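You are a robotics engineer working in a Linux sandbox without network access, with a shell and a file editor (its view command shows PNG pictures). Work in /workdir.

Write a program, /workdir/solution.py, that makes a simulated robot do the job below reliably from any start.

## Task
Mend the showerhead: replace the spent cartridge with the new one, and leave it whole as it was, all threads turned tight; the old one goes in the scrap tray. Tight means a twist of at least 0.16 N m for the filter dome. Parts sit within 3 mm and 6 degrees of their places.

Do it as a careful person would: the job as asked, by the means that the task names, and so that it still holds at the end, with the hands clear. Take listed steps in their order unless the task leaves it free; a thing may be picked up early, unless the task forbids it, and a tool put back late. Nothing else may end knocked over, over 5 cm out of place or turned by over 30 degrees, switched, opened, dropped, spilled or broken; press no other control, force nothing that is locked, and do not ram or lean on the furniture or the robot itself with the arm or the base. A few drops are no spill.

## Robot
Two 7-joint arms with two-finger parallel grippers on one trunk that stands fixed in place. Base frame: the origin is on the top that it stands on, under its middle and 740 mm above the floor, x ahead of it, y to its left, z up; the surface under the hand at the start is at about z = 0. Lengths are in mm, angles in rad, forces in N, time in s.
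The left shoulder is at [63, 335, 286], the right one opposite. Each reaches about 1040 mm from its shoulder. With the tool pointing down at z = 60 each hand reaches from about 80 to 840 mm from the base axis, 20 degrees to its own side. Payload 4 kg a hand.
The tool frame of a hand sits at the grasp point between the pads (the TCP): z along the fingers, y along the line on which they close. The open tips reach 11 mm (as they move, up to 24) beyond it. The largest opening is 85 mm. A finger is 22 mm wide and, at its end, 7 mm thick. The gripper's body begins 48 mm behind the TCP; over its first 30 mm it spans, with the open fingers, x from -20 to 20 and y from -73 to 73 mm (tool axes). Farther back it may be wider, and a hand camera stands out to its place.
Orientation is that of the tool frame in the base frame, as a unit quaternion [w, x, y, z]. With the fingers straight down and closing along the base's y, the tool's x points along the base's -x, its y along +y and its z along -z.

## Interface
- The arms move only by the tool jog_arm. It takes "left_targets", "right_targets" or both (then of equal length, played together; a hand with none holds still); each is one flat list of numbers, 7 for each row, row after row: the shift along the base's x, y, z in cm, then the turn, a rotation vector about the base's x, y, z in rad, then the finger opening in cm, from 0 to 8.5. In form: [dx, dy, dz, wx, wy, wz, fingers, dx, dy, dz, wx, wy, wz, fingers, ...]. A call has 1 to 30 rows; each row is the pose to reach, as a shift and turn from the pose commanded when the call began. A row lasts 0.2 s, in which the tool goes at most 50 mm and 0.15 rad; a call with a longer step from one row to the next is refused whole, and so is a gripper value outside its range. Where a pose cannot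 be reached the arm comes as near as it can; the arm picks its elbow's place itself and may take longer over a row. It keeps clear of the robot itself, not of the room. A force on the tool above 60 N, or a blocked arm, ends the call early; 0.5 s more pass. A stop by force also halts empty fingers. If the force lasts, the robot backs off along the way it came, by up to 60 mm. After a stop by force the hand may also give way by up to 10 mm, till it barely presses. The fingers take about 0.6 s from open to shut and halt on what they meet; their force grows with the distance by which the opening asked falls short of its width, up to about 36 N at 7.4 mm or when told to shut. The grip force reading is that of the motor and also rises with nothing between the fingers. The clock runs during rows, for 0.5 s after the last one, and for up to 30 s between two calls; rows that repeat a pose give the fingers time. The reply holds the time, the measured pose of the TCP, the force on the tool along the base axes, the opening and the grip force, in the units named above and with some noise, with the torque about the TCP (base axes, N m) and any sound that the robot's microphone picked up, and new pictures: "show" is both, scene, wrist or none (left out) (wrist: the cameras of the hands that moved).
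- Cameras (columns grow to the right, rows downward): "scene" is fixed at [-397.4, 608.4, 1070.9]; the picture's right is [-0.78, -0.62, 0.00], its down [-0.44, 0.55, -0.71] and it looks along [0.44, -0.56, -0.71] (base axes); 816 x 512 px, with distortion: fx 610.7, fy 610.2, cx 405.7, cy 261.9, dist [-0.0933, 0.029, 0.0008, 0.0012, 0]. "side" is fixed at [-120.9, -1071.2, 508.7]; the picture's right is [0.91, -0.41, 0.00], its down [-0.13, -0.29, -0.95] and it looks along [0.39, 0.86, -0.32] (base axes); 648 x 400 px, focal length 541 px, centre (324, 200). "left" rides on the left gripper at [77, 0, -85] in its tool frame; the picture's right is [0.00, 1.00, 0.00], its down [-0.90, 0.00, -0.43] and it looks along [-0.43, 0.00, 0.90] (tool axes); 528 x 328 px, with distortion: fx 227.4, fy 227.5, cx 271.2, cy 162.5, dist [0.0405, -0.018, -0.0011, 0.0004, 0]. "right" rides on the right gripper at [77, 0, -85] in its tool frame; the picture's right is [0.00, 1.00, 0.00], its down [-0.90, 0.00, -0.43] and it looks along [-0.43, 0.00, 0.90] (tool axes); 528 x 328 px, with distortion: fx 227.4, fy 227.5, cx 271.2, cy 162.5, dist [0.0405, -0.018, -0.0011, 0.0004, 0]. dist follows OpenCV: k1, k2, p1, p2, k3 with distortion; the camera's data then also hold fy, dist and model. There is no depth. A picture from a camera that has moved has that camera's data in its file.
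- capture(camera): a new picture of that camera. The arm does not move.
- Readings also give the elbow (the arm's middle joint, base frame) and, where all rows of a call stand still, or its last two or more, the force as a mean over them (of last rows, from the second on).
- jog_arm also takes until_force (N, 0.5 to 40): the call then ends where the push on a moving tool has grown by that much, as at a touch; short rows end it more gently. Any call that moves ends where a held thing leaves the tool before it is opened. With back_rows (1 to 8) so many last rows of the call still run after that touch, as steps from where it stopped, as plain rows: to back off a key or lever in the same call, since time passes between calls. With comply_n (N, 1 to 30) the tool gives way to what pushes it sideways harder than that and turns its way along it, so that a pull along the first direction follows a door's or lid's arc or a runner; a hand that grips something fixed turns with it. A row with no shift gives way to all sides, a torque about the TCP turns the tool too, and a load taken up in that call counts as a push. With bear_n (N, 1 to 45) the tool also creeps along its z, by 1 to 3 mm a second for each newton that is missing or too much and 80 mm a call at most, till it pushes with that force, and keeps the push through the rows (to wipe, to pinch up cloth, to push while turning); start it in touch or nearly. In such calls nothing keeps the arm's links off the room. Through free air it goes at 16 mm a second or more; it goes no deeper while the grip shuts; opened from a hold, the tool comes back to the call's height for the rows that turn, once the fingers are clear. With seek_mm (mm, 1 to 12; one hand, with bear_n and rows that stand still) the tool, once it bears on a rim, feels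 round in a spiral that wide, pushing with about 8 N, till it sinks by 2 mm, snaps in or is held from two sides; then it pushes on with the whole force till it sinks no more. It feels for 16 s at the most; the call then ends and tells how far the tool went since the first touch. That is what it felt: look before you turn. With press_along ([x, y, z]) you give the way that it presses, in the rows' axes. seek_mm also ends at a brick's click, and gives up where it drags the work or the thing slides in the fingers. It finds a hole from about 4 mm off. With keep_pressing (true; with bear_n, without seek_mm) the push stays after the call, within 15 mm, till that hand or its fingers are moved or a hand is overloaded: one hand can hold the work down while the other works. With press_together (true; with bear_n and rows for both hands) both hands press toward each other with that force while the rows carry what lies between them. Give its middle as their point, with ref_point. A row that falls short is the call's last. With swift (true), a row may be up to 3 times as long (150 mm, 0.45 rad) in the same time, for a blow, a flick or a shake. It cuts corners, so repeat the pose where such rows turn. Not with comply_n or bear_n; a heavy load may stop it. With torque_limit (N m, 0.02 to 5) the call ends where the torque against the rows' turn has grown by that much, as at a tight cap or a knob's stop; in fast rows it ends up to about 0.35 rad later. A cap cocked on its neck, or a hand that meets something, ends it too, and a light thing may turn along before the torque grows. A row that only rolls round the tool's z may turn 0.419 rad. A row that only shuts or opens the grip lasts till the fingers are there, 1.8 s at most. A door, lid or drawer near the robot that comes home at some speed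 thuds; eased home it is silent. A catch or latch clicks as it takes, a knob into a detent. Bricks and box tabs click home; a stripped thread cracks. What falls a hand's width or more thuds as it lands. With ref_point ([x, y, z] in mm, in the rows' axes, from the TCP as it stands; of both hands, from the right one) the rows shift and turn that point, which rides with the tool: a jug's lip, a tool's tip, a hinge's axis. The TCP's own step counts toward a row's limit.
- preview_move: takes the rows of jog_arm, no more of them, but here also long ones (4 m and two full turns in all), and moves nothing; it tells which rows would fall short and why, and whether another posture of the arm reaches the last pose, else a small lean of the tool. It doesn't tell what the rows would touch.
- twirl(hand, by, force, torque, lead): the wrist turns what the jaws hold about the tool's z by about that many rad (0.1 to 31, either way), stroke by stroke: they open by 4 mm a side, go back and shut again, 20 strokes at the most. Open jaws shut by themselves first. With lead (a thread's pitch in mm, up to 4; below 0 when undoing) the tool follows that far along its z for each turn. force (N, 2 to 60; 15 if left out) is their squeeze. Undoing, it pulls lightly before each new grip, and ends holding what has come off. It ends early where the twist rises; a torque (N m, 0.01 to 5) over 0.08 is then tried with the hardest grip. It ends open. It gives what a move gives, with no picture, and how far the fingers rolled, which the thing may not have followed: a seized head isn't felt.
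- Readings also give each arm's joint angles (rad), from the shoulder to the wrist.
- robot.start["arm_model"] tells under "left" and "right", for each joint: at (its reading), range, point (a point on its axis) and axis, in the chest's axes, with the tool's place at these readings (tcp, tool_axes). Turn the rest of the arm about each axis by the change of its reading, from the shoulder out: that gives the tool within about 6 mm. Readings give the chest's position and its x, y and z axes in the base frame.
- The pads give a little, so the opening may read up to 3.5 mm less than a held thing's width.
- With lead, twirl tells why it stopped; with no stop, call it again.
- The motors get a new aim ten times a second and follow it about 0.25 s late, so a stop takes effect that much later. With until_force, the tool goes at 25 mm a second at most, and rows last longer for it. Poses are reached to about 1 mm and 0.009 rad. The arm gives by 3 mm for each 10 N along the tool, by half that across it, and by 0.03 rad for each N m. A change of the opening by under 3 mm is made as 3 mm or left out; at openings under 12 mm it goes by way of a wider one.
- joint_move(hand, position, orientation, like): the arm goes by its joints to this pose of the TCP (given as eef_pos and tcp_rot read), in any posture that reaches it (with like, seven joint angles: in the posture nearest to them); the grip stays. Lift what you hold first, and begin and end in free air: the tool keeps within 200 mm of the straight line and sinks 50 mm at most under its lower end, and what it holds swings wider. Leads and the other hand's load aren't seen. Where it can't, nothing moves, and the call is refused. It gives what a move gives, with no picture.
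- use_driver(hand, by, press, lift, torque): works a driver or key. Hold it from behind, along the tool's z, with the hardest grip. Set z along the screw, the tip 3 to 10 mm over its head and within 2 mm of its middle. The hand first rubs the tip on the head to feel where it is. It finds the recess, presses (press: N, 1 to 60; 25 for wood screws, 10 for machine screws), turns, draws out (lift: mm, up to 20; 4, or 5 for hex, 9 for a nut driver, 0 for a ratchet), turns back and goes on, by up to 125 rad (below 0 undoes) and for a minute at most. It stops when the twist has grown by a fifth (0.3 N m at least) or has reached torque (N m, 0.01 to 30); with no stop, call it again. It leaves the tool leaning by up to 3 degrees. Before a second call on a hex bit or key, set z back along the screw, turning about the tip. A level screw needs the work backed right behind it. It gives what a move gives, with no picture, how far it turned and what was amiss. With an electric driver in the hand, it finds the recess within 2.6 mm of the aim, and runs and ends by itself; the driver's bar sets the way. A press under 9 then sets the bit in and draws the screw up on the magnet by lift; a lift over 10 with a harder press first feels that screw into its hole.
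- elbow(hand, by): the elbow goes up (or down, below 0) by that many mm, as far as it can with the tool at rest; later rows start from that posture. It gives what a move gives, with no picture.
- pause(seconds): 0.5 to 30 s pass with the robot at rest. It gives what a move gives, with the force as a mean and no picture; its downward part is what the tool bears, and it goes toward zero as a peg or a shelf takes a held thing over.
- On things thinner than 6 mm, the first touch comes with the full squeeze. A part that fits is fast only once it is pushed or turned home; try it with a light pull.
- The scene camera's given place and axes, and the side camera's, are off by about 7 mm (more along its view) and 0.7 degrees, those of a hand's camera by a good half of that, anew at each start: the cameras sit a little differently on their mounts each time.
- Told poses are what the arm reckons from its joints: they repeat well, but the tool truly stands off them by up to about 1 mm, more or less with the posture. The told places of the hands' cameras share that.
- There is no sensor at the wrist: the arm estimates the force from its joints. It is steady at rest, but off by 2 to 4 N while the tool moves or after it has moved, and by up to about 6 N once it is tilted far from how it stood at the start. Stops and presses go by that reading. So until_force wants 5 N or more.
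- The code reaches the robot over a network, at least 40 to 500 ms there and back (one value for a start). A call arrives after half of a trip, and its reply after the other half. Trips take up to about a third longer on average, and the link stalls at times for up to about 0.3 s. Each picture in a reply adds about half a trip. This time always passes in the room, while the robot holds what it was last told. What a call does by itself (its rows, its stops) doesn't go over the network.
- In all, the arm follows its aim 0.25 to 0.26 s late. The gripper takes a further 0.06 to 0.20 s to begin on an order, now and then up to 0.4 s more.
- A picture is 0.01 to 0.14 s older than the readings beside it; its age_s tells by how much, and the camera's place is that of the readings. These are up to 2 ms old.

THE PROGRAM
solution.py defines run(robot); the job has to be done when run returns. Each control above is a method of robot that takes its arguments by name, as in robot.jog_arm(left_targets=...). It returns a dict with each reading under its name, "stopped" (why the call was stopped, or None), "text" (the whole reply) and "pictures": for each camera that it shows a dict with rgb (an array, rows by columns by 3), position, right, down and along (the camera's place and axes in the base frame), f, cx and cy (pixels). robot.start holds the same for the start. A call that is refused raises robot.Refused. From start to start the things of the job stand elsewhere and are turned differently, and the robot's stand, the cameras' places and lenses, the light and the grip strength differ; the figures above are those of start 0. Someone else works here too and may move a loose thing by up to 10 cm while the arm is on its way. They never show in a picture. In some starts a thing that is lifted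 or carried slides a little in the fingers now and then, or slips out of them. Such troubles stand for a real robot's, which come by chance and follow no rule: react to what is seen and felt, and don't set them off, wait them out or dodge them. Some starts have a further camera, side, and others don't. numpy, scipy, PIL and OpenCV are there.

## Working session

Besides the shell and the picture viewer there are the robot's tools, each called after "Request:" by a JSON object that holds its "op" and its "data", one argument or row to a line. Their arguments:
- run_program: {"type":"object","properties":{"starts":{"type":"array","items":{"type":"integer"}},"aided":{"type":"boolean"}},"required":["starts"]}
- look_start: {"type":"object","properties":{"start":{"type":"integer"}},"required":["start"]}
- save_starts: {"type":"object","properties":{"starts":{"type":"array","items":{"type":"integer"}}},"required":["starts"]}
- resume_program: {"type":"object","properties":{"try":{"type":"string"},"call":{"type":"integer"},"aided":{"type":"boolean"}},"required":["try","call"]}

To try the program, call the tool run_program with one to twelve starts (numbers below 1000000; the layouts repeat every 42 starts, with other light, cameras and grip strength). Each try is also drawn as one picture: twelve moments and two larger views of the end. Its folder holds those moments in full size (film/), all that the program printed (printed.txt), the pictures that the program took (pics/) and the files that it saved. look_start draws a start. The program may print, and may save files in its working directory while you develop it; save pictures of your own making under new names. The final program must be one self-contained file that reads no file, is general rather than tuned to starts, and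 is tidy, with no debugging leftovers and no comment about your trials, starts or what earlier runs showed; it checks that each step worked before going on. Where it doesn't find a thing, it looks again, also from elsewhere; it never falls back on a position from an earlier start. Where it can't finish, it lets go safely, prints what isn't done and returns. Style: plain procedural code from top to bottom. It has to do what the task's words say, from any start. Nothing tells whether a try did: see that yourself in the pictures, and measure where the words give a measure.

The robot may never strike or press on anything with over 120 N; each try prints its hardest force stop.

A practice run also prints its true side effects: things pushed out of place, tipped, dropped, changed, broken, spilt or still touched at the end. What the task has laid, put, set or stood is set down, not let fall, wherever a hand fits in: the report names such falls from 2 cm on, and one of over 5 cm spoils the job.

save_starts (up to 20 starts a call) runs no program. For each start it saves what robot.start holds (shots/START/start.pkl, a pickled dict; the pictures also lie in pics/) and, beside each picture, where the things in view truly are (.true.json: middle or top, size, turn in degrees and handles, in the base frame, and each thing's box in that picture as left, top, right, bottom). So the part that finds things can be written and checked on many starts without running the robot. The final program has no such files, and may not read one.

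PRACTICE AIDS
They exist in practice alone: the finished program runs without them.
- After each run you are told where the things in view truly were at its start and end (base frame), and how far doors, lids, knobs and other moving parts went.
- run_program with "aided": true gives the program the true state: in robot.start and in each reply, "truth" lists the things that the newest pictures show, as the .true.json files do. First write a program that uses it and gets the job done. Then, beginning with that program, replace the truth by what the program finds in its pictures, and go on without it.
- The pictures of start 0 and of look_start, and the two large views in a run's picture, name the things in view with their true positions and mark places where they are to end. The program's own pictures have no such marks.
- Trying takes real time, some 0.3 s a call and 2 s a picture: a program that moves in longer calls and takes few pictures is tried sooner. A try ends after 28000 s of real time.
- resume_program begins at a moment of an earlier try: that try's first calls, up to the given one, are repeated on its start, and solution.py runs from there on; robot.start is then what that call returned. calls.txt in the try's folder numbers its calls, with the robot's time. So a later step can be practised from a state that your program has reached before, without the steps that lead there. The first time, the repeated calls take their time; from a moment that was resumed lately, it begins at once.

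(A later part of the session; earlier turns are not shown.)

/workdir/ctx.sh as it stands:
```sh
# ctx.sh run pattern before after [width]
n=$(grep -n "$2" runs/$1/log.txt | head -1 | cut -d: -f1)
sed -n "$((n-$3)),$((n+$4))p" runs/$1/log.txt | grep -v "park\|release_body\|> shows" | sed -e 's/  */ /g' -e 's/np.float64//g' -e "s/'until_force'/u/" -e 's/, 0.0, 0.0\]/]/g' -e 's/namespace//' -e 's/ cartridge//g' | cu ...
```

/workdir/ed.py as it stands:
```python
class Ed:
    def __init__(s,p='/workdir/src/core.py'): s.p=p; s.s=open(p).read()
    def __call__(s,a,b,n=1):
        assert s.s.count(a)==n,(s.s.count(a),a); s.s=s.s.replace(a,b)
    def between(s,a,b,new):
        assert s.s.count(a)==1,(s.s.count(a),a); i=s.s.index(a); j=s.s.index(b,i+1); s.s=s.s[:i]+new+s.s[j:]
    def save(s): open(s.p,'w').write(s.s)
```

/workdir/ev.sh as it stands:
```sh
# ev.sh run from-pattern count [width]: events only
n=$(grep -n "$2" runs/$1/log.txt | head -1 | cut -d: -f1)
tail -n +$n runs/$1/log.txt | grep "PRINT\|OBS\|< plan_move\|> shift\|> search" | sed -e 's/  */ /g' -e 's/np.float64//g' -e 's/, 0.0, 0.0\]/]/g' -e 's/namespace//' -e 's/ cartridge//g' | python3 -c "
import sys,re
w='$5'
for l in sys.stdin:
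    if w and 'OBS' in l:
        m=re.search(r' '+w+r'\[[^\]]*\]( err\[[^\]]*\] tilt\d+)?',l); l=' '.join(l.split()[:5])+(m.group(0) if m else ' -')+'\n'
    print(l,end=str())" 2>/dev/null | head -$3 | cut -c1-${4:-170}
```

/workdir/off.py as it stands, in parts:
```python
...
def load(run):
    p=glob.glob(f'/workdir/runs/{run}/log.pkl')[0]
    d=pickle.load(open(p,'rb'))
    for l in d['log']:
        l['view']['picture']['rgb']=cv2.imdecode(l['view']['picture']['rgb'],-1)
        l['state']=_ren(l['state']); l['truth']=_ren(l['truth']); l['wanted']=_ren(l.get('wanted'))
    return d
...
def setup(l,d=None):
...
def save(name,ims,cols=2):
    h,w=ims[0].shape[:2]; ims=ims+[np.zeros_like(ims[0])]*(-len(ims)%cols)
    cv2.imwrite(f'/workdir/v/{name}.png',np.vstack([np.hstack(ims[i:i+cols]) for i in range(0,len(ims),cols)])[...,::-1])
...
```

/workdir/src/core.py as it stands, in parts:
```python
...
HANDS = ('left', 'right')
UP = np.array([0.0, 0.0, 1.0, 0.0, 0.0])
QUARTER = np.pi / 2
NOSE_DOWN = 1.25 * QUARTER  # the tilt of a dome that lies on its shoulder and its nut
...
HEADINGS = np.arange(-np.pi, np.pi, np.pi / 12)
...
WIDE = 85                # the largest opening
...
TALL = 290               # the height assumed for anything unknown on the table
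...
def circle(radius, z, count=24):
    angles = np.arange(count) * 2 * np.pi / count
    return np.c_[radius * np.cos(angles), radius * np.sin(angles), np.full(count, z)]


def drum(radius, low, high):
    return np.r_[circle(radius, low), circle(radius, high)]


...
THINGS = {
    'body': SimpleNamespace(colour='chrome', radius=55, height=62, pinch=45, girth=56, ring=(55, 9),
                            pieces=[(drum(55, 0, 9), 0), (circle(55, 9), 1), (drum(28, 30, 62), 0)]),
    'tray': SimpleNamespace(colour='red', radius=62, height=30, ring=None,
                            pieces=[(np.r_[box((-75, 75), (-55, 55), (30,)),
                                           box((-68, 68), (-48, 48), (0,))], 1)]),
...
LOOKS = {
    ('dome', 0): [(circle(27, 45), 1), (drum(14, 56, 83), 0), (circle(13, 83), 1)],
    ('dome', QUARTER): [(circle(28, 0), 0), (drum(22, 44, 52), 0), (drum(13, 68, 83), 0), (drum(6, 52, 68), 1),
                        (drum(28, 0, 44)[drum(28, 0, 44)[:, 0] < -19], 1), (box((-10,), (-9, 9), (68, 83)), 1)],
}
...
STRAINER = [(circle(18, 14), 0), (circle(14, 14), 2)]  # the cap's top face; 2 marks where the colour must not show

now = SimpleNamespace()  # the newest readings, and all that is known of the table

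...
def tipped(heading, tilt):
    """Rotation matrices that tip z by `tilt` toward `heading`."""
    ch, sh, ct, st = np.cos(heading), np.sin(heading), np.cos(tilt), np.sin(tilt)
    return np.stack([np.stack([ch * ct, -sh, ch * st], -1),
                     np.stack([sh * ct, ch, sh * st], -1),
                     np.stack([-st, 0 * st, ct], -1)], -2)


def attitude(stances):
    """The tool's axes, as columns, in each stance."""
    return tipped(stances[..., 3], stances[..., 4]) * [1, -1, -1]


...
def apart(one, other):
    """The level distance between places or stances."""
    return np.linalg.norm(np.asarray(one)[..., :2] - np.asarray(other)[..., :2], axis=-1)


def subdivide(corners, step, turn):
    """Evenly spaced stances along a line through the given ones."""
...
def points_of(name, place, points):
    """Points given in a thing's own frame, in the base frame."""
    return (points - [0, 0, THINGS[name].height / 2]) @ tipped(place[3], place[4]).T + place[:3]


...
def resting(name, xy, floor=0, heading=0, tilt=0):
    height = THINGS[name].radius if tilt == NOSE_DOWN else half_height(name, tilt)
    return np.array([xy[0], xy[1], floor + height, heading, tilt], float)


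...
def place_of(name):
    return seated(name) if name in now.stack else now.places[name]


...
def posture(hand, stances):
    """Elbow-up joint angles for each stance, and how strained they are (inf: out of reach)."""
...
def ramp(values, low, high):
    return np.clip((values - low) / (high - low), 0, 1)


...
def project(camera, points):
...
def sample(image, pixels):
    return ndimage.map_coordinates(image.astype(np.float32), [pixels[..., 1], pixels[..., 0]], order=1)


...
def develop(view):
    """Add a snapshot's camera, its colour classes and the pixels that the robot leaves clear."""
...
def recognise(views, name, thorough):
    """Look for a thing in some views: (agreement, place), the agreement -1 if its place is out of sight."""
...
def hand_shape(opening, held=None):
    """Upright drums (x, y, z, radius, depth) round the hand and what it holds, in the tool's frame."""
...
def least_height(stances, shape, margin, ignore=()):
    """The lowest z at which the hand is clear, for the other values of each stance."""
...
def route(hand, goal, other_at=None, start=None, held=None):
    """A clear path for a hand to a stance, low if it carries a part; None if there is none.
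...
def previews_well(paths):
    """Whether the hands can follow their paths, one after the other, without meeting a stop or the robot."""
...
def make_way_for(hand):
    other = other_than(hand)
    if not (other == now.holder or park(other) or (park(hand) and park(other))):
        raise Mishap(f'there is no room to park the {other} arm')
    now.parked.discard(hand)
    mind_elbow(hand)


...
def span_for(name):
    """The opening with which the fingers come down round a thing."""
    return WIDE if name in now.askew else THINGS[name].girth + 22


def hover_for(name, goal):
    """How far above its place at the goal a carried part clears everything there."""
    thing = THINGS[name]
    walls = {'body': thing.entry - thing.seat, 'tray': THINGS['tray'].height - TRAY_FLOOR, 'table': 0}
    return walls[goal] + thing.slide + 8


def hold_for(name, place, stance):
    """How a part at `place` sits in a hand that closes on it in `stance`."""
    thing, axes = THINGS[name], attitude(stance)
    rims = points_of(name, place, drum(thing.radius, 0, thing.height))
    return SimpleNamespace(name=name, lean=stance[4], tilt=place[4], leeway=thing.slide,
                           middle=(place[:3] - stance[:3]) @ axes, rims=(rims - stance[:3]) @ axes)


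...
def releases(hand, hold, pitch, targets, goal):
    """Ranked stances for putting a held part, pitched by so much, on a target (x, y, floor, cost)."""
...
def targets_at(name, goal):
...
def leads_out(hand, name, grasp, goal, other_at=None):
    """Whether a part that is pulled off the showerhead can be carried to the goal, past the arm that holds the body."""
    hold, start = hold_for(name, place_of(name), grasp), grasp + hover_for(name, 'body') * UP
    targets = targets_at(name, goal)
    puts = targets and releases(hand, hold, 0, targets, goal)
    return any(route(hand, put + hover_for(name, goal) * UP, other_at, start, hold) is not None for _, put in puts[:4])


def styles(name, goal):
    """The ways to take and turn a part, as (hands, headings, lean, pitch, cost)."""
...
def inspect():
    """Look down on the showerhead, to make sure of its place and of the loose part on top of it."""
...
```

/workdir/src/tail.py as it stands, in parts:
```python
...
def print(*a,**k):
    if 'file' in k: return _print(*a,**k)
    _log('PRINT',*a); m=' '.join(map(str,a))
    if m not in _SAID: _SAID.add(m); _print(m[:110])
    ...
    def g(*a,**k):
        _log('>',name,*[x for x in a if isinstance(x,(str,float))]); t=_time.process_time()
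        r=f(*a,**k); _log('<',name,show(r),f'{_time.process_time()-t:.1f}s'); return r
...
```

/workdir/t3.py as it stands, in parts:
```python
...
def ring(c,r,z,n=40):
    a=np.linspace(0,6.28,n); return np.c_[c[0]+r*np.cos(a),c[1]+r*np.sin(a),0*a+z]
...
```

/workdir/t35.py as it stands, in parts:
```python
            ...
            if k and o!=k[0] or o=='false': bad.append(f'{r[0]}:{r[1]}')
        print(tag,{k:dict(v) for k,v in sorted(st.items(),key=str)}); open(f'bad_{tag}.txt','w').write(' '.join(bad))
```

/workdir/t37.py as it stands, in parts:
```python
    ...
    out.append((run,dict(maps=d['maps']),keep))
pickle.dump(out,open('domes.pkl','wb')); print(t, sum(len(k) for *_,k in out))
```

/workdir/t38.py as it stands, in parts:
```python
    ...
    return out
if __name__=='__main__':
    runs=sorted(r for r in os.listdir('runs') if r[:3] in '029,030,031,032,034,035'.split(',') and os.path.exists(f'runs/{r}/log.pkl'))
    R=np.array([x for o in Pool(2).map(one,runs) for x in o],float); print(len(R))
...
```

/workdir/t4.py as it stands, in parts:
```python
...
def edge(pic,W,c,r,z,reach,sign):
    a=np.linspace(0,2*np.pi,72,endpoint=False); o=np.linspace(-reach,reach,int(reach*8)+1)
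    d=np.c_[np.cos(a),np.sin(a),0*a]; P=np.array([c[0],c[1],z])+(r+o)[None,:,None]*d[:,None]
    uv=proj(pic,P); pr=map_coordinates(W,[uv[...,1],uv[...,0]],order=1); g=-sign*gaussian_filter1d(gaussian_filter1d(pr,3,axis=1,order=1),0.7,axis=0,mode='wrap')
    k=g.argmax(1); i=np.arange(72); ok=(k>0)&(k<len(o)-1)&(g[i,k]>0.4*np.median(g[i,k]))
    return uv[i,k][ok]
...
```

```bash
cd /workdir && cat > e43.py <<'EOF'
from ed import Ed
rep=Ed()
rep("""def agreement(view,""","""def shows_inlet(view, place):
    \"\"\"The share of an upright dome's inlet that shows dark, or that the hand hides.\"\"\"
    inlet, rim = project(view.camera, points_of('dome', place, np.array([circle(4, 83), circle(10.7, 83)])))
    darkness = sample(view.darkness, inlet)
    return np.mean((darkness > np.minimum(sample(view.darkness, rim) + 0.5, 0.9)) | (sample(view.past_hand, inlet) < 1))


def agreement(view,""")
rep.between("    if name == 'dome' and place[4] == 0 and offset","    unseen = 1 - in_frame","""    if name == 'dome' and place[4] == 0 and offset < 2 * (height - thing.height / 2):
        against += 0.25 - 0.35 * shows_inlet(view, place)
""")
rep("""    return edge[(steepest > 0) & (steepest < len(offsets) - 1) & (sample(view.clear, edge) > 0.99)
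""","""    clear = view.past_hand if name in ('cap', 'dome') else view.clear
    return edge[(steepest > 0) & (steepest < len(offsets) - 1) & (sample(clear, edge) > 0.99)
""")
rep("""    radii, z = {'dome': ([4], 83), 'cap': ([18.5, 19.3, 20], 14)}.get(name, ([14], 56))
    colour = view.darkness > 0.6 if name == 'dome' else view.colour[thing.colour]
""","""    face = np.array([circle(radius, thing.ring[1]) for radius in ((18.5, 19.3, 20) if name == 'cap' else (14,))])
""")
rep("""            top = points_of(name, exact, np.array([circle(radius, z) for radius in radii]))
""","""            colour = sample(view.colour[thing.colour], project(view.camera, points_of(name, exact, face)))
            shows = shows_inlet(view, exact) if name == 'dome' else colour.max(0).mean()
""")
rep("""            if (sample(colour, project(view.camera, top)).max(0).mean() > 0.4
                    and (name in now.stack or snug.mean() > 0.75)):
""","""            if shows > 0.4 and (name in now.stack or snug.mean() > 0.75):
""")
rep.save()
EOF
python3 e43.py; cat > t39.py <<'EOF'
# variants of the source on domes.pkl
from off import *
import collections
from multiprocessing import Pool
cv2.setNumThreads(1)
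D=pickle.load(open('domes.pkl','rb')); SRC=open('src/core.py').read(); name='dome'
def one(a):
    tag,reps=a; s=SRC
    for x,y in reps:
        assert x in s,x; s=s.replace(x,y)
    exec(s.replace('now = SimpleNamespace()','#'),vars(C))
    st=[collections.defaultdict(collections.Counter) for _ in range(2)]; bad=[]
    for run,d,keep in D:
        for i,l,k in keep:
            v=C.develop(setup(l,d)); t=l['truth'].get(name)
            def cls(r):
                val,pl=r
                return '-' if val<0.5 else 'F' if not t or C.apart(pl,t['centre'])>15 else 'ok' if (pl[4]>0)==(t['tilt']>40) else 'pose'
            if k:
                tilt={0:0,90:C.QUARTER,113:C.NOSE_DOWN}[k[0]]; now.lost.discard(name)
                now.places[name]=max((C.resting(name,t['centre'],0,h,tilt) for h in (C.HEADINGS if tilt else [0])),key=lambda p:C.agreement(v,name,p,v.clear,0))
                st[1][f'{k[0]}{k[1][0]}'][cls(C.recognise([v],name,k[1]=='hi'))]+=1
            if not k or k[1]=='hi':
                now.lost.add(name); now.refuted=[]; o=cls(C.recognise([v],name,True)); st[0][k and k[0]][o]+=1
                if o in('F','pose') or k and o=='-': bad.append(f'{run}:{i}')
    open(f'bad_{tag}.txt','w').write(' '.join(bad))
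    return tag+''.join('\n   '+' | '.join(f'{k}: '+' '.join(f'{o}={n}' for o,n in sorted(v.items())) for k,v in sorted(x.items(),key=str)) for x in st)
if __name__=='__main__':
    exec(open(sys.argv[1]).read())
    for r in Pool(2,maxtasksperchild=1).imap(one,V.items()): print(r,flush=True)
EOF
cat > var1.py <<'EOF'
dark=[("ramp(-light, 0.6, 0.9)","ramp(-light, 0.9, 1.2)")]
mirror=[("    if name == 'cap' and (view","""    if name == 'dome' and place[4]:
        look = lying_dome(view.camera, place)
    if name == 'cap' and (view"""),("def shows_inlet(","""def lying_dome(camera, place):
    axes = tipped(place[3], place[4])
    eye = (camera.position - place[:3]) @ axes + [0, 0, 41.5]
    look = [(drum(28, 0, 44), 0), (drum(22, 44, 52), 0), (drum(13, 68, 83), 0), (circle(28, 0), int(eye[2] < 0))]
    for radius, low, high in ((8, 54, 68), (13, 68, 83), (28, 0, 44)):
        wall = drum(radius, low, high)
        normals, rays = wall * [1, 1, 0] / radius, eye - wall
        facing = (rays * normals).sum(1, keepdims=True)
        bright = (facing[:, 0] > 0) & ((2 * facing * normals - rays) @ axes[2] > 0)
        if bright.any(): look.append((wall[bright], 1))
    return look


def shows_inlet(""")]
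simple=[("(circle(28, 0), 0), (drum(22","(drum(28, 0, 44), 0), (drum(22"),("LOOKS['dome', NOSE_DOWN] = LOOKS['dome', QUARTER]","LOOKS['dome', NOSE_DOWN] = [(drum(28, 0, 44), 0), (drum(22, 44, 52), 0), (drum(13, 68, 83), 0), (drum(6, 52, 76), 1), (circle(28, 0), 1),(drum(28, 0, 44)[drum(28, 0, 44)[:, 0] < -19], 1)]")]
V=dict(base=[],dark=dark,mirror=mirror,both=dark+mirror,simple=simple,sd=simple+dark)
EOF
export OMP_NUM_THREADS=1; time python3 t39.py var1.py
```

```text
base
   0: -=2 ok=73 | 113: -=11 F=7 ok=22 pose=2 | 90: -=20 F=3 ok=45 | None: -=139 F=6 ok=2 pose=3
   0h: -=1 ok=74 | 0l: -=1 ok=20 | 113h: -=3 ok=39 | 113l: F=1 ok=6 | 90h: ok=68 | 90l: -=3 ok=28
dark
   0: -=2 ok=73 | 113: -=10 F=7 ok=23 pose=2 | 90: -=12 F=4 ok=52 | None: -=134 F=11 ok=3 pose=2
   0h: -=1 ok=74 | 0l: -=1 ok=20 | 113h: -=3 ok=39 | 113l: ok=7 | 90h: ok=68 | 90l: -=3 ok=28
mirror
   0: -=2 ok=73 | 113: -=14 F=3 ok=25 | 90: -=14 F=1 ok=53 | None: -=146 ok=4
   0h: -=1 ok=74 | 0l: -=1 ok=20 | 113h: -=1 ok=41 | 113l: ok=7 | 90h: -=1 ok=67 | 90l: -=3 ok=28
both
   0: -=2 ok=73 | 113: -=12 F=2 ok=28 | 90: -=7 F=1 ok=60 | None: -=145 F=1 ok=4
   0h: -=1 ok=74 | 0l: -=1 ok=20 | 113h: -=1 ok=41 | 113l: ok=7 | 90h: -=1 ok=67 | 90l: -=3 ok=28
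Still running in the background as job /tmp/bash_jobs.1000/36dcbe9293d1 (pid 4036).
```

```bash
cd /workdir && kill -- -$(cat /tmp/bash_jobs.1000/36dcbe9293d1/pid); cat > e44.py <<'EOF'
from ed import Ed
rep=Ed()
rep.between("# How a thing looks at a given tilt","STRAINER = [","")
rep("""def shows_inlet(""","""def appearance(name, place, camera):
    \"\"\"The convex pieces that a thing shows to a camera, each with whether it shows the thing's colour.\"\"\"
    thing, axes = THINGS[name], tipped(place[3], place[4])
    eye = (camera.position - place[:3]) @ axes + [0, 0, thing.height / 2]
    if name != 'dome':
        return thing.pieces + STRAINER if name == 'cap' and eye[2] > thing.height else thing.pieces
    if place[4] == 0:
        return thing.pieces[1:]
    pieces = [(drum(28, 0, 44), 0), (drum(22, 44, 52), 0), (drum(13, 68, 83), 0), (circle(28, 0), int(eye[2] < 0))]
    for radius, low, high in ((8, 54, 68), (13, 68, 83), (28, 0, 44)):
        wall = drum(radius, low, high)
        normals, rays = wall * [1, 1, 0] / radius, eye - wall
        facing = (rays * normals).sum(1)
        mirrors_room = (facing > 0) & ((2 * facing[:, None] * normals - rays) @ axes[2] > 0)
        if mirrors_room.any():
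            pieces.append((wall[mirrors_room], 1))
    return pieces


def shows_inlet(""")
rep.between("    look = LOOKS.get(","    if name == 'body':\n        outlines +=","""    outlines = [(project(view.camera, points_of(name, place, piece)), shows)
                for piece, shows in appearance(name, place, view.camera)]
""")
rep.save()
EOF
python3 e44.py; cat > t40.py <<'EOF'
from off import *
import os
from multiprocessing import Pool
cv2.setNumThreads(1)
import inspect
src=inspect.getsource(C.develop); g=dict(vars(C)); exec(src.replace("ramp(-light, 0.6, 0.9)","ramp(-light, 0.9, 1.2)"),g); dev2=g['develop']
def one(run):
    d=load(run); out=[]
    for i,l in enumerate(d['log']):
        t=l['truth'].get('body')
        if i<7 or not t: continue
        v=setup(l,d); r=[]
        for dev in (C.develop,dev2):
            dev(v); r.append(C.agreement(v,'body',np.r_[t['centre'],0,0.],v.clear,0))
        if r[0]>-1: out.append(r)
    return out
if __name__=='__main__':
    runs=sorted(r for r in os.listdir('runs') if r[:3] in '030,031,032,034'.split(','))
    R=np.array([x for o in Pool(2).map(one,runs) for x in o],float); print(len(R))
    print(np.percentile(R,[0,1,3,10,50],axis=0).T,(R<0.45).sum(0),np.percentile(R[:,1]-R[:,0],[0,1,10,50,90,100]))
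EOF
OMP_NUM_THREADS=1 python3 t40.py
```

```text
1457
[[0.22 0.32 0.46 0.69 0.86]
 [0.23 0.33 0.49 0.72 0.87]] [41 32] [-0.01 -0.   -0.    0.01  0.05  0.16]
```

```bash
cd /workdir; cat > e45.py <<'EOF'
from ed import Ed
rep=Ed()
rep("ramp(-light, 0.6, 0.9)","ramp(-light, 0.9, 1.2)")
rep("""    thing, axes = THINGS[name], attitude(stance)
""","""    thing, axes = THINGS[name], attitude(stance)
    if place[4] == NOSE_DOWN:  # a quarter turn is enough to let it settle on its foot
        place = np.r_[place[:4], QUARTER]
""")
rep("""leeway=thing.slide,
                           middle=(place[:3] - stance[:3]) @ axes, rims=(rims - stance[:3]) @ axes)""","""leeway=thing.slide,
                           middle=(place[:3] - stance[:3]) @ axes, rims=(rims - stance[:3]) @ axes,
                           axis=tipped(place[3], place[4])[:, 2] @ axes)""")
rep("""    along = thing.pinch if place[4] == 0 else min(thing.pinch, thing.height / 2)
""","""    along = thing.pinch if place[4] == 0 else max(min(thing.pinch, thing.height / 2), lowest_pinch(1))
""")
rep("floor + 3 + 8 * np.cos(lean) + 11 * abs(np.sin(lean)))","floor + lowest_pinch(lean))")
rep("""def grasps(hand,""","""def lowest_pinch(lean):
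    \"\"\"How near to a floor the pads can take hold without the fingertips touching it.\"\"\"
    return 3 + 8 * np.cos(lean) + 11 * abs(np.sin(lean))


def grasps(hand,""")
rep("""    costs = np.repeat(np.array(targets)[:, 3], len(HEADINGS))
""","""    costs = np.repeat(np.array(targets)[:, 3], len(HEADINGS))
    if tilt and goal == 'table':  # lay it where a hand can lean toward its top, to stand it up
        axis = attitude(stances) @ hold.axis
        regrasps = np.c_[stances[:, :3], np.arctan2(axis[:, 1], axis[:, 0]), np.full(len(axis), 0.8)]
        cramped = least_height(regrasps, hand_shape(WIDE), 20, [hold.name]) > regrasps[:, 2]
        costs += 20 * (cramped | np.isinf([posture(each, regrasps)[1] for each in HANDS]).all(0))
""")
rep.between("def leads_out(","def styles(","""def leads_on(hand, name, grasp, pitch, goal, other_at=None):
    \"\"\"Whether a part that is taken with this grasp can be carried to the goal, past the other arm.\"\"\"
    hold = hold_for(name, place_of(name), grasp)
    start = grasp + hover_for(name, 'body' if name in now.stack else 'table') * UP
    targets = targets_at(name, goal)
    puts = varied(targets and releases(hand, hold, pitch, targets, goal))
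    return any(route(hand, put + hover_for(name, goal) * UP, other_at, start, hold) is not None for put in puts[:6])


""")
rep("""        grasp = first_workable(hand, takes, rise)
        if grasp is None or (now.holder and not leads_out(hand, name, grasp, goal)):
""","""        grasp = first_workable(hand, takes, rise)
        if grasp is None or not leads_on(hand, name, grasp, pitch, goal):
""")
rep("leads_out(puller, name, brace.pull, end, brace.stance)","leads_on(puller, name, brace.pull, 0, end, brace.stance)")
rep.between("def first_workable(","def span_for(",'''def varied(choices):
    """The best few of some ranked stances, leaving out those that are much like a better one."""
    kept = []
    for _, stance in choices:
        if len(kept) < 12 and all(apart(stance, old) > 30 or abs(stance[3] - old[3]) > 0.4 for old in kept):
            kept.append(stance)
    return kept


def first_workable(hand, choices, rise):
    """The first of the ranked stances that the hand can come down to from `rise` above.

    A held part is carried over tall things only if no low way leads to any of them.
    """
    high_ways = []
    for stance in varied(choices):
        make_way_for(hand)
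        path = route(hand, stance + rise * UP)
        if path is not None and previews_well({hand: [*path, stance]}):
            if not now.held or path[:, 2].max() < TALL - 50:
                return stance
            high_ways.append(stance)
    return high_ways[0] if high_ways else None


''')
rep("""    axis = attitude(stance) @ (now.held.rims[24:] - now.held.rims[:24]).mean(0)
""","""    axis = attitude(stance) @ now.held.axis
""")
rep.save()
EOF
python3 e45.py; head -3 runs/035_start241/calls.txt | cut -c1-200; cat > t41.py <<'EOF'
# why no route with the held part
from off import *
for run,idx,hand,st,name in (('035_start241',99,'left',[201.4,-323.1,75.8,1.33,0.44],'dome'),('035_start238',57,'left',[324.9,-133.4,50.2,-3.14,0.45],'cap')):
    d=load(run); setup(d['log'][idx],d); st=np.array(st)
    C.stance_of=lambda h: st if h==hand else np.array([10,-615,360,-1.74,0.]); C.width=lambda h:56
    hold=C.hold_for(name,now.places[name],st-C.hover_for(name,'table')*C.UP); hold.hand=hand; now.held=hold
    puts=C.releases(hand,hold,-C.QUARTER,C.targets_at(name,'table'),'table'); print(len(puts),C.posture(hand,st[None]))
    for p in C.varied(puts)[:3]:
        g=p+38*C.UP; path=C.subdivide([st,g],10,0.1); j,s=C.posture(hand,path)
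        print(p,C.route(hand,g) is not None,np.isinf(s).astype(int),C.least_height(path,C.hand_shape(56,hold),4).round()[::4])
    print(j[::3])
EOF
python3 t41.py
```

```text
1 0.1 s preview_move
2 1.0 s jog_arm
3 2.4 s jog_arm
0 (array([[ 1.25,  0.85,  0.  ,  1.44, -0.47,  0.52, -2.21]]), array([1.54]))Traceback (most recent call last):
  File "/workdir/t41.py", line 11, in <module>
    print(j[::3])
          ^
NameError: name 'j' is not defined
```

```bash
cd /workdir && cat > e46.py <<'EOF'
from ed import Ed
rep=Ed()
rep.between("def hold_for(","def lowest_pinch(",'''def hold_for(name, place, stance):
    """How a part at `place` sits in a hand that closes on it in `stance`, squared and centred by the jaws."""
    thing, axes = THINGS[name], attitude(stance)
    tilt = QUARTER if place[4] == NOSE_DOWN else place[4]  # a quarter turn lets it settle on its foot, too
    turn = axes.T @ tipped(stance[3], np.copysign(tilt, np.cos(place[3] - stance[3])))
    middle = (place[:3] - stance[:3]) @ axes * [1, 0, 1]
    return SimpleNamespace(name=name, lean=stance[4], tilt=tilt, leeway=thing.slide, middle=middle, axis=turn[:, 2],
                           rims=middle + drum(thing.radius, -thing.height / 2, thing.height / 2) @ turn.T)


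''')
rep("""    now.held.rims[:, 1] -= now.held.middle[1]
    now.held.middle[1] = 0
""","")
rep.save()
EOF
python3 e46.py; python3 t41.py
```

```text
17 (array([[ 1.25,  0.85,  0.  ,  1.44, -0.47,  0.52, -2.21]]), array([1.54]))
[  -9.8  -150.     31.34    0.     -1.13] True [0 0 0 0 0 0 0 0 0 0 0 0 0 0 0 0 0 0 0 0 0 0 0 0 0 0 0 0 0] [68. 74. inf inf inf 97. 68. 61.]
[  -9.8  -210.     31.34    0.     -1.13] True [0 0 0 0 0 0 0 0 0 0 0 0 0 0 0 0 0 0 0 0 0 0 0 0 0] [68. 74. inf inf inf 70. 61.]
[  31.51 -114.9    31.34    0.52   -1.13] True [0 0 0 0 0 0 0 0 0 0 0 0 0 0 0 0 0 0 0 0 0 0 0 0 0 0 0 0] [ 68.  74.  inf  inf  inf 166.  67.]
[[ 1.25  0.85  0.    1.44 -0.47  0.52 -2.21]
 [ 1.31  0.86  0.    1.34 -0.22  0.73 -2.4 ]
 [ 1.38  0.89  0.    1.25 -0.07  0.93 -2.49]
 [ 1.45  0.93  0.    1.16  0.05  1.12 -2.54]
 [ 1.54  0.98  0.    1.09  0.16  1.29 -2.57]
 [ 1.63  1.03  0.    1.03  0.25  1.44 -2.59]
 [ 1.72  1.09  0.    0.99  0.34  1.57 -2.6 ]
 [ 1.81  1.15  0.    0.98  0.43  1.68 -2.62]
 [ 1.91  1.22  0.    0.98  0.51  1.78 -2.64]
 [ 2.    1.29  0.    0.98  0.58  1.87 -2.66]]
4 (array([[1.3 , 0.79, 0.  , 1.73, 0.77, 0.65, 1.21]]), array([1.26]))
[185.49 -29.52  26.85  -1.83  -1.12] False [0 0 0 0 0 0 0 0 0 0 0 0 0 0 0 0 1 1 1 1 1 1] [ 42.  49.  52. 113. 154.  42.]
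[  38.8  -230.     26.85    0.     -1.12] False [0 0 0 0 0 0 0 0 0 0 0 0 0 0 0 0 0 0 0 0 1 1 1 1 1 0 0 0 0 0 0 0 0 0 0 0 0] [ 42.  47. 130. 146. 147. 114.  inf  inf  89.  40.]
[369.4  391.64  26.85   1.05  -1.12] False [0 0 0 0 0 0 0 0 0 0 0 0 0 0 0 0 0 0 0 0 0 0 0 0 0 0 0 1 1 1 1 1 1 1 1 1 1 1 1 1 1 1 1 1 1 1 1 1 1 1 1 1 0 0] [ 42. 208. 323. 326. 340. 341. 341. 342. 342. 341. 339. 296.  44.  41.]
[[ 1.3   0.79  0.    1.73  0.77  0.65  1.21]
 [ 1.23  0.77  0.    1.71  0.57  0.71  1.22]
 [ 1.15  0.75  0.    1.71  0.41  0.74  1.2 ]
 [ 1.06  0.72  0.    1.76  0.27  0.72  1.16]
 [ 0.96  0.68  0.    1.83  0.14  0.67  1.12]
 [ 0.85  0.63  0.    1.93  0.01  0.58  1.1 ]
 [ 0.74  0.58  0.    2.05 -0.15  0.47  1.11]
 [ 0.63  0.54  0.    2.18 -0.41  0.33  1.23]
 [ 0.52  0.5   0.    2.33 -0.99  0.2   1.69]
 [ 0.43  0.49  0.    2.47 -2.13  0.22  2.69]
 [ 0.36  0.51  0.    2.62 -2.73  0.43  3.13]
 [ 0.35  0.6   0.    2.76 -3.    0.75 -3.08]
 [ 0.41  0.8   0.    2.9   3.07  1.18  3.07]
 [ 0.59  1.11  0.    3.01  2.81  1.61  2.71]
 [ 0.8   1.23  0.    2.99  2.51  1.59  2.32]
 [ 0.93  1.15  0.    2.87  2.24  1.29  2.24]
 [ 0.95  1.08  0.    2.73  1.95  1.1   2.36]
 [ 0.88  1.06  0.    2.58  1.67  1.03  2.56]]
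```

```bash
cd /workdir && cat > e47.py <<'EOF'
from ed import Ed
rep=Ed()
rep("""    for _ in range(2):
        if now.held:
            hand = now.held.hand
            try:
""","""    for as_planned in (True, False):
        if now.held:
            hand = now.held.hand
            now.held.pitch *= as_planned
            try:
""")
rep.save()
EOF
python3 e47.py; cat > mkres.py <<'EOF'
# mkres.py run obsidx [extra code] -> solution.py that restores the logged state; prints the call to resume at
from off import *
import base64, zlib, re
run,idx=sys.argv[1],int(sys.argv[2]); d=load(run); l=d['log'][idx]
st=dict(l['state'],**d['maps'])
blob=base64.b64encode(zlib.compress(pickle.dumps(st))).decode()
open('solution.py','w').write(open('src/core.py').read()+open('src/tail.py').read()+f'''
_work0=work
def work():
    global _LIMIT
    import base64, zlib
    vars(now).update(_pk.loads(zlib.decompress(base64.b64decode({blob!r}))))
    now.measured={{now.worker}}; now.tight_top=134.5; _LIMIT=now.reading['time_s']+800
    {sys.argv[3] if len(sys.argv)>3 else ''}
    _work0()
''')
print([x for x in open(f'runs/{run}/calls.txt').read().split('\n') if 'capture' in x][idx], l['time'])
EOF
python3 mkres.py 035_start228 46
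```

```text
318 475.9 s capture 475.8
```

Request:
{"op": "resume_program", "data": {
  "try": "035_start228",
  "call": 318,
  "aided": true
}}

```text
start 228: the program ran to its end; ended at 727 s after 143 calls; force stops 0; side effects: none; picture: runs/036_start228/film.png
truly, at the start (base frame, mm): showerhead body middle [144.0, -50.0, 31.0], turned -61.0 degrees; new cartridge middle [100.0, -228.0, 33.0], turned 149.0 degrees; filter dome middle [144.0, -50.0, 94.0], turned -61.0 degrees; shower scrap top [106.0, 122.0, 4.0], turned -85.0 degrees; leaflet middle [452.0, -19.0, 133.0], turned -110.0 degrees
truly, at the end (base frame, mm): showerhead body middle [130.0, -94.0, 31.0], turned -64.0 degrees; new cartridge middle [130.0, -94.0, 61.0], turned 114.0 degrees; filter dome middle [130.0, -94.0, 94.0], turned -108.0 degrees; spent cartridge middle [105.0, 124.0, 37.0], turned -61.0 degrees; shower scrap top [106.0, 122.0, 4.0], turned -85.0 degrees
the dome is no longer between the fingers
The showerhead is mended.
```

```bash
cd /workdir && sh ev.sh 036_start228 "search" 30 170 dome; python3 mkres.py 035_start238 43;  grep -n "OBS#4[23] " runs/035_start238/log.txt | cut -c1-60
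```

```text
[ 475.9] > search dome
[ 479.5] OBS#0 l dome -
[ 484.0] OBS#1 l dome dome[245.0, -83.5, 28.0, 1.5, 2.0] err[1.0, -2.5] tilt113
[ 484.0] < plan_move None 0.0s
[ 490.3] < plan_move (hand='right', grasp=array([244.78, -90.46, 41.07, 1.54, 0.8 ]), rise=(61.67715238099991), pitch=-1.5707963267948966, goal='table') 1.4s
[ 499.2] OBS#2 r dome dome[243.5, -89.5, 28.0, 1.5, 2.0] err[-0.5, -8.5] tilt113
[ 504.1] OBS#3 r None -
[ 504.1] PRINT the dome is no longer between the fingers
[ 515.7] OBS#4 r body dome[248.8, -83.5, 28.0, 1.4, 2.0] err[4.8, -2.5] tilt113
[ 515.7] < plan_move None 0.0s
[ 515.7] < plan_move (hand='right', grasp=array([247.69, -91.97, 42.39, 1.45, 0.6 ]), rise=(60.35870609898415), pitch=-1.5707963267948966, goal='table') 1.1s
[ 520.9] OBS#5 r dome dome[242.8, -85.8, 28.0, 1.5, 2.0] err[-1.2, -4.8] tilt113
[ 525.9] OBS#6 r None dome[242.8, -85.8, 28.0, 1.5, 2.0] err[-1.2, -4.8] tilt113
[ 536.0] OBS#7 r table -
[ 544.5] OBS#8 r dome dome[284.6, 244.0, 41.5] err[-3.4, -1.0] tilt0
[ 554.4] < plan_move (hand='left', grasp=array([284.56, 244.03, 36.25, 0. , 0. ]), rise=(79.75), pitch=0, goal='body') 0.7s
[ 557.2] OBS#9 l dome dome[288.2, 245.2, 41.5] err[0.2, 0.2] tilt0
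[ 562.6] OBS#10 l None dome[287.5, 245.2, 41.5] err[-0.5, 0.2] tilt0
[ 569.4] OBS#11 l body -
[ 582.0] OBS#13 l body -
[ 583.9] OBS#14 l body -
[ 714.6] > search spent
[ 718.1] OBS#15 l spent -
[ 718.1] PRINT The showerhead is mended.
285 440.8 s capture 440.8
415:[ 438.8] OBS#42 l body body[226.0, -188.5, 31.0, 0.0, 0.
425:[ 440.8] OBS#43 l body body[226.7, -188.3, 31.0, 0.0, 0.
```

Request:
{"op": "resume_program", "data": {
  "try": "035_start238",
  "call": 285,
  "aided": true
}}

```text
start 238: the program ran to its end; ended at 1011 s after 524 calls; force stops 0; side effects: none; picture: runs/037_start238/film.png
truly, at the start (base frame, mm): showerhead body middle [211.0, -147.0, 31.0], turned -139.0 degrees; new cartridge middle [213.0, -23.0, 33.0], turned -160.0 degrees; filter dome middle [211.0, -147.0, 94.0], turned -139.0 degrees; shower scrap top [93.0, 158.0, 4.0], turned -96.0 degrees; leaflet middle [451.0, 8.0, 133.0], turned -87.0 degrees
truly, at the end (base frame, mm): showerhead body middle [226.0, -195.0, 31.0], turned -149.0 degrees; new cartridge middle [226.0, -195.0, 61.0], turned -173.0 degrees; filter dome middle [226.0, -195.0, 94.0], turned -67.0 degrees; spent cartridge middle [92.0, 158.0, 37.0], turned -75.0 degrees; shower scrap top [93.0, 158.0, 4.0], turned -96.0 degrees
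The showerhead is mended.
```

```bash
cd /workdir && sh ev.sh 037_start238 "OBS" 30 170 cap; grep -n "OBS#2[0-9] \|OBS#3[0-9] \|PRINT" runs/035_start242/log.txt | cut -c1-75 | head -32
```

```text
[ 442.6] OBS#0 l body cap[330.8, -130.8, 7.0, 0.0, 3.1] err[-0.2, 2.2] tilt180
[ 451.2] < plan_move None 0.0s
[ 451.2] < plan_move (hand='left', grasp=array([ 322.85, -130.75, 27.37, -3.14, 0.6 ]), rise=45, pitch=-1.5707963267948966, goal='table') 0.8s
[ 455.3] OBS#1 l cap cap[330.0, -133.8, 7.0, 0.0, 3.1] err[-1.0, -0.8] tilt180
[ 458.9] OBS#2 l None cap[331.5, -133.8, 7.0, 0.0, 3.1] err[0.5, -0.8] tilt180
[ 471.3] OBS#3 l table -
[ 478.2] OBS#4 l cap cap[301.2, -328.4, 20.5, -0.5, 1.6] err[0.2, -0.4] tilt90
[ 478.2] < plan_move None 0.0s
[ 486.8] < plan_move (hand='right', grasp=array([ 318.51, -337.7 , 30.25, -0.49, 0.8 ]), rise=45, pitch=-1.5707963267948966, goal='table') 3.5s
[ 493.2] OBS#5 r cap cap[297.5, -325.4, 20.5, -0.5, 1.6] err[-3.5, 2.6] tilt90
[ 496.6] OBS#6 r None cap[297.5, -325.4, 20.5, -0.9, 1.6] err[-3.5, 2.6] tilt90
[ 505.1] OBS#7 r table -
[ 512.2] OBS#8 r cap cap[239.4, 51.3, 7.0] err[-1.6, 1.3] tilt0
[ 532.5] < plan_move None 2.2s
[ 566.5] < plan_move (hand='right', grasp=array([239.38, 51.34, 25. , 0.79, 0. ]), rise=45, pitch=0, goal='table') 6.8s
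[ 576.6] OBS#9 r cap cap[238.6, 48.3, 7.0] err[-2.4, -1.7] tilt0
[ 580.0] OBS#10 r None cap[238.3, 47.7, 7.0] err[-2.7, -2.3] tilt0
[ 584.2] OBS#11 r table -
[ 591.1] OBS#12 r cap cap[239.5, -10.1, 7.0] err[-1.5, -1.1] tilt0
[ 609.9] < plan_move None 2.1s
[ 631.5] < plan_move (hand='right', grasp=array([239.54, -10.07, 25. , 1.31, 0. ]), rise=45, pitch=0, goal='table') 4.5s
[ 639.2] OBS#13 r cap cap[240.4, -10.7, 7.0] err[-0.6, -1.7] tilt0
[ 643.4] OBS#14 r None cap[240.5, -11.2, 7.0] err[-0.5, -2.2] tilt0
[ 649.4] OBS#15 r table -
[ 656.5] OBS#16 r cap cap[239.4, -9.6, 7.0] err[-0.6, -2.6] tilt0
[ 677.9] < plan_move None 2.2s
[ 699.3] < plan_move (hand='right', grasp=array([239.41, -9.62, 25. , -0.52, 0. ]), rise=45, pitch=0, goal='table') 4.5s
[ 706.5] OBS#17 r cap cap[237.2, -6.0, 7.0] err[-2.8, 1.0] tilt0
[ 710.6] OBS#18 r None cap[237.1, -6.1, 7.0] err[-2.9, 0.9] tilt0
[ 721.3] OBS#19 r table -
164:[ 244.4] PRINT CHAOS dome 253
227:[ 274.1] PRINT CHAOS cap 77
239:[ 282.2] OBS#21 r cap body[52.9, 189.7, 31.0, 0.0, 0.0] err[-1.1, 0.7] 
245:[ 284.4] OBS#22 r body body[53.0, 189.7, 31.0, 0.0, 0.0] err[-1.0, 0.7]
282:[ 327.9] OBS#23 r body body[53.9, 190.0, 31.0, 0.0, 0.0] err[-0.1, 0.0]
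285:[ 332.7] OBS#24 r None body[54.0, 189.6, 31.0, 0.0, 0.0] err[-0.0, -0.4
309:[ 352.7] OBS#25 r body body[54.6, 146.1, 31.0, 0.0, 0.0] err[0.6, 0.1] 
312:[ 357.5] OBS#26 r None body[54.4, 145.8, 31.0, 0.0, 0.0] err[0.4, -0.2]
337:[ 380.1] OBS#27 r body body[111.2, 216.7, 31.0, 0.0, 0.0] err[0.2, -0.3
340:[ 385.7] OBS#28 r None body[111.2, 216.7, 31.0, 0.0, 0.0] err[0.2, -0.3
367:[ 421.1] OBS#29 r body body[185.5, 267.4, 31.0, 0.0, 0.0] err[0.5, 0.4]
372:[ 424.9] OBS#30 r None body[185.5, 267.4, 31.0, 0.0, 0.0] err[0.5, 0.4]
381:[ 435.3] PRINT CHAOS spent 69
399:[ 454.1] OBS#31 l spent cartridge body[183.7, 269.7, 31.0, 0.0, 0.0] er
405:[ 458.1] OBS#32 l spent cartridge body[186.5, 271.1, 31.0, 0.0, 0.0] er
411:[ 461.4] OBS#33 l spent cartridge body[181.2, 271.1, 31.0, 0.0, 0.0] er
417:[ 465.7] OBS#34 l spent cartridge body[182.7, 262.1, 31.0, 0.0, 0.0] er
423:[ 470.2] OBS#35 l spent cartridge  lost {'spent cartridge'} stack [] 0.
427:[ 474.5] OBS#36 l spent cartridge body[188.0, 274.8, 31.0, 0.0, 0.0] er
437:[ 477.6] OBS#37 l body body[184.8, 271.0, 31.0, 0.0, 0.0] err[-1.2, 3.0
450:[ 491.8] OBS#38 r body body[186.2, 267.5, 31.0, 0.0, 0.0] err[0.2, -0.5
453:[ 496.2] OBS#39 r None body[186.2, 267.7, 31.0, 0.0, 0.0] err[0.2, -0.3
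457:[ 501.3] PRINT the body came up with the spent cartridge
516:[ 564.2] PRINT the hand met something on its way down to the body
543:[ 580.0] PRINT the hand met something on its way down to the body
618:[ 639.6] PRINT the body came up with the spent cartridge
1224:[1155.1] PRINT the cap is no longer between the fingers
1259:[1186.2] PRINT the cap is no longer between the fingers
1993:[1770.8] PRINT the cap is no longer between the fingers
2024:[1792.5] PRINT the cap is no longer between the fingers
2103:[1819.9] PRINT there is no room to park the right arm
2181:[1845.0] PRINT there is no room to park the right arm
```

```bash
cd /workdir && sh ctx.sh 037_start238 "OBS#8 " 0 42 300 | cut -c1-300
```

```text
[ 512.2] OBS#8 r cap cap[239.4, 51.3, 7.0] err[-1.6, 1.3] tilt0 lost stack ['new'] 0.2s
[ 512.2] < set_down None 0.8s
[ 512.2] > plan_move cap body
[ 513.6] elbo r 0 {'by': 300} [233.4 56.7 68.4 -0.79 -0.77] w 85.2 F [-0.9, -1.4, -1.5] Mz -0.25 e 61 right hand out of reach, approached as far as the arm can: row 1
[ 518.8] jog_ r 20 [ 109.7 -615.7 359. -1.39 -0. ] w 85.2 F [-0.6, -0.6, -0.5] Mz -0.04 e -256 
[ 521.5] elbo r 0 {'by': 300} [ 110.7 -615.5 359.5 -1.39 -0. ] w 85.2 F [-1.2, -0.9, -0.2] Mz 0.0 e -59 right hand out of reach, approached as far as the arm can: row 1
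[ 522.7] elbo l 0 {'by': 300} [332.2 428.1 361. 0.35 -0.01] w 84.8 F [-1.1, 1.2, -0.5] Mz 0.03 e 65 left hand out of reach, approached as far as the arm can: row 1
[ 522.7] preview failed {'left': [239.38, 51.34, 25.0, -0.52, 0.0]} left hand would fall short: row 24, 25, 26, 27, 28, 29, 30 (row 24: joint 1 at its end (1 is at the shoulder); short by 7.0 mm and 0.017 rad; another posture of the arm reaches the last pose)
[ 523.8] elbo l 0 {'by': 300} [332.1 428. 361. 0.35 -0.01] w 84.8 F [-1.0, 1.4, -0.5] Mz 0.04 e 65 left hand out of reach, approached as far as the arm can: row 1
[ 523.8] preview failed {'left': [239.38, 51.34, 25.0, -1.05, 0.0]} left hand would fall short: row 24, 25, 26, 27, 28, 29, 30 (row 24: joint 1 at its end (1 is at the shoulder); short by 7.0 mm and 0.017 rad; another posture of the arm reaches the last pose)
[ 524.9] elbo l 0 {'by': 300} [332.1 428. 361. 0.35 -0.01] w 84.8 F [-1.1, 1.5, -0.5] Mz 0.04 e 65 left hand out of reach, approached as far as the arm can: row 1
[ 524.9] preview failed {'left': [239.38, 51.34, 25.0, -1.57, 0.0]} left hand would fall short: row 25, 26, 27, 28, 29, 30 (row 25: joint 1 at its end (1 is at the shoulder); short by 22.0 mm and 0.105 rad; another posture of the arm reaches the last pose)
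[ 526.0] elbo l 0 {'by': 300} [332.1 428. 361. 0.35 -0.01] w 84.8 F [-1.0, 1.5, -0.5] Mz 0.03 e 65 left hand out of reach, approached as far as the arm can: row 1
[ 526.0] preview failed {'left': [239.38, 51.34, 25.0, -2.09, 0.0]} left hand would fall short: row 24, 25, 26, 27, 28, 29, 30 (row 24: joint 1 at its end (1 is at the shoulder); short by 8.0 mm and 0.052 rad; another posture of the arm reaches the last pose)
[ 527.0] elbo l 0 {'by': 300} [332.1 428. 361. 0.35 -0.01] w 84.8 F [-1.1, 1.3, -0.3] Mz 0.03 e 65 left hand out of reach, approached as far as the arm can: row 1
[ 527.0] preview failed {'left': [239.38, 51.34, 25.0, 0.79, 0.0]} left hand would fall short: row 24, 25, 26, 27, 28, 29, 30 (row 24: joint 1 at its end (1 is at the shoulder); short by 4.0 mm and 0.0 rad; another posture of the arm reaches the last pose)
[ 528.1] elbo l 0 {'by': 300} [332.1 428. 361. 0.35 -0.01] w 84.8 F [-0.9, 1.2, -0.5] Mz 0.02 e 65 left hand out of reach, approached as far as the arm can: row 1
[ 528.1] preview failed {'left': [239.38, 51.34, 25.0, -2.62, 0.0]} left hand would fall short: row 23, 24, 25, 26, 27, 28, 29, 30 (row 23: joint 1, 7 at its end (1 is at the shoulder); short by 4.0 mm and 0.035 rad; another posture of the arm reaches the last pose)
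[ 529.2] elbo l 0 {'by': 300} [332.1 428. 361. 0.35 -0.01] w 84.8 F [-1.0, 1.4, -0.7] Mz 0.03 e 65 left hand out of reach, approached as far as the arm can: row 1
[ 529.2] preview failed {'left': [239.38, 51.34, 25.0, 1.31, 0.0]} left hand would fall short: row 25, 26, 27, 28, 29, 30 (row 25: joint 1 at its end (1 is at the shoulder); short by 22.0 mm and 0.052 rad; another posture of the arm reaches the last pose)
[ 530.4] elbo l 0 {'by': 300} [332.1 428. 361. 0.35 -0.01] w 84.8 F [-0.9, 1.4, -0.5] Mz 0.03 e 65 left hand out of reach, approached as far as the arm can: row 1
[ 530.4] preview failed {'left': [239.38, 51.34, 25.0, -3.14, 0.0]} left hand would fall short: row 21, 22, 23, 24, 25, 26, 27, 28, 29, 30 (row 21: joint 1, 7 at its end (1 is at the shoulder); short by 4.0 mm and 0.035 rad; another posture of the arm reaches the last pose)
[ 531.5] elbo l 0 {'by': 300} [332.1 428. 361. 0.35 -0.01] w 84.8 F [-1.0, 1.4, -0.5] Mz 0.04 e 65 left hand out of reach, approached as far as the arm can: row 1
```

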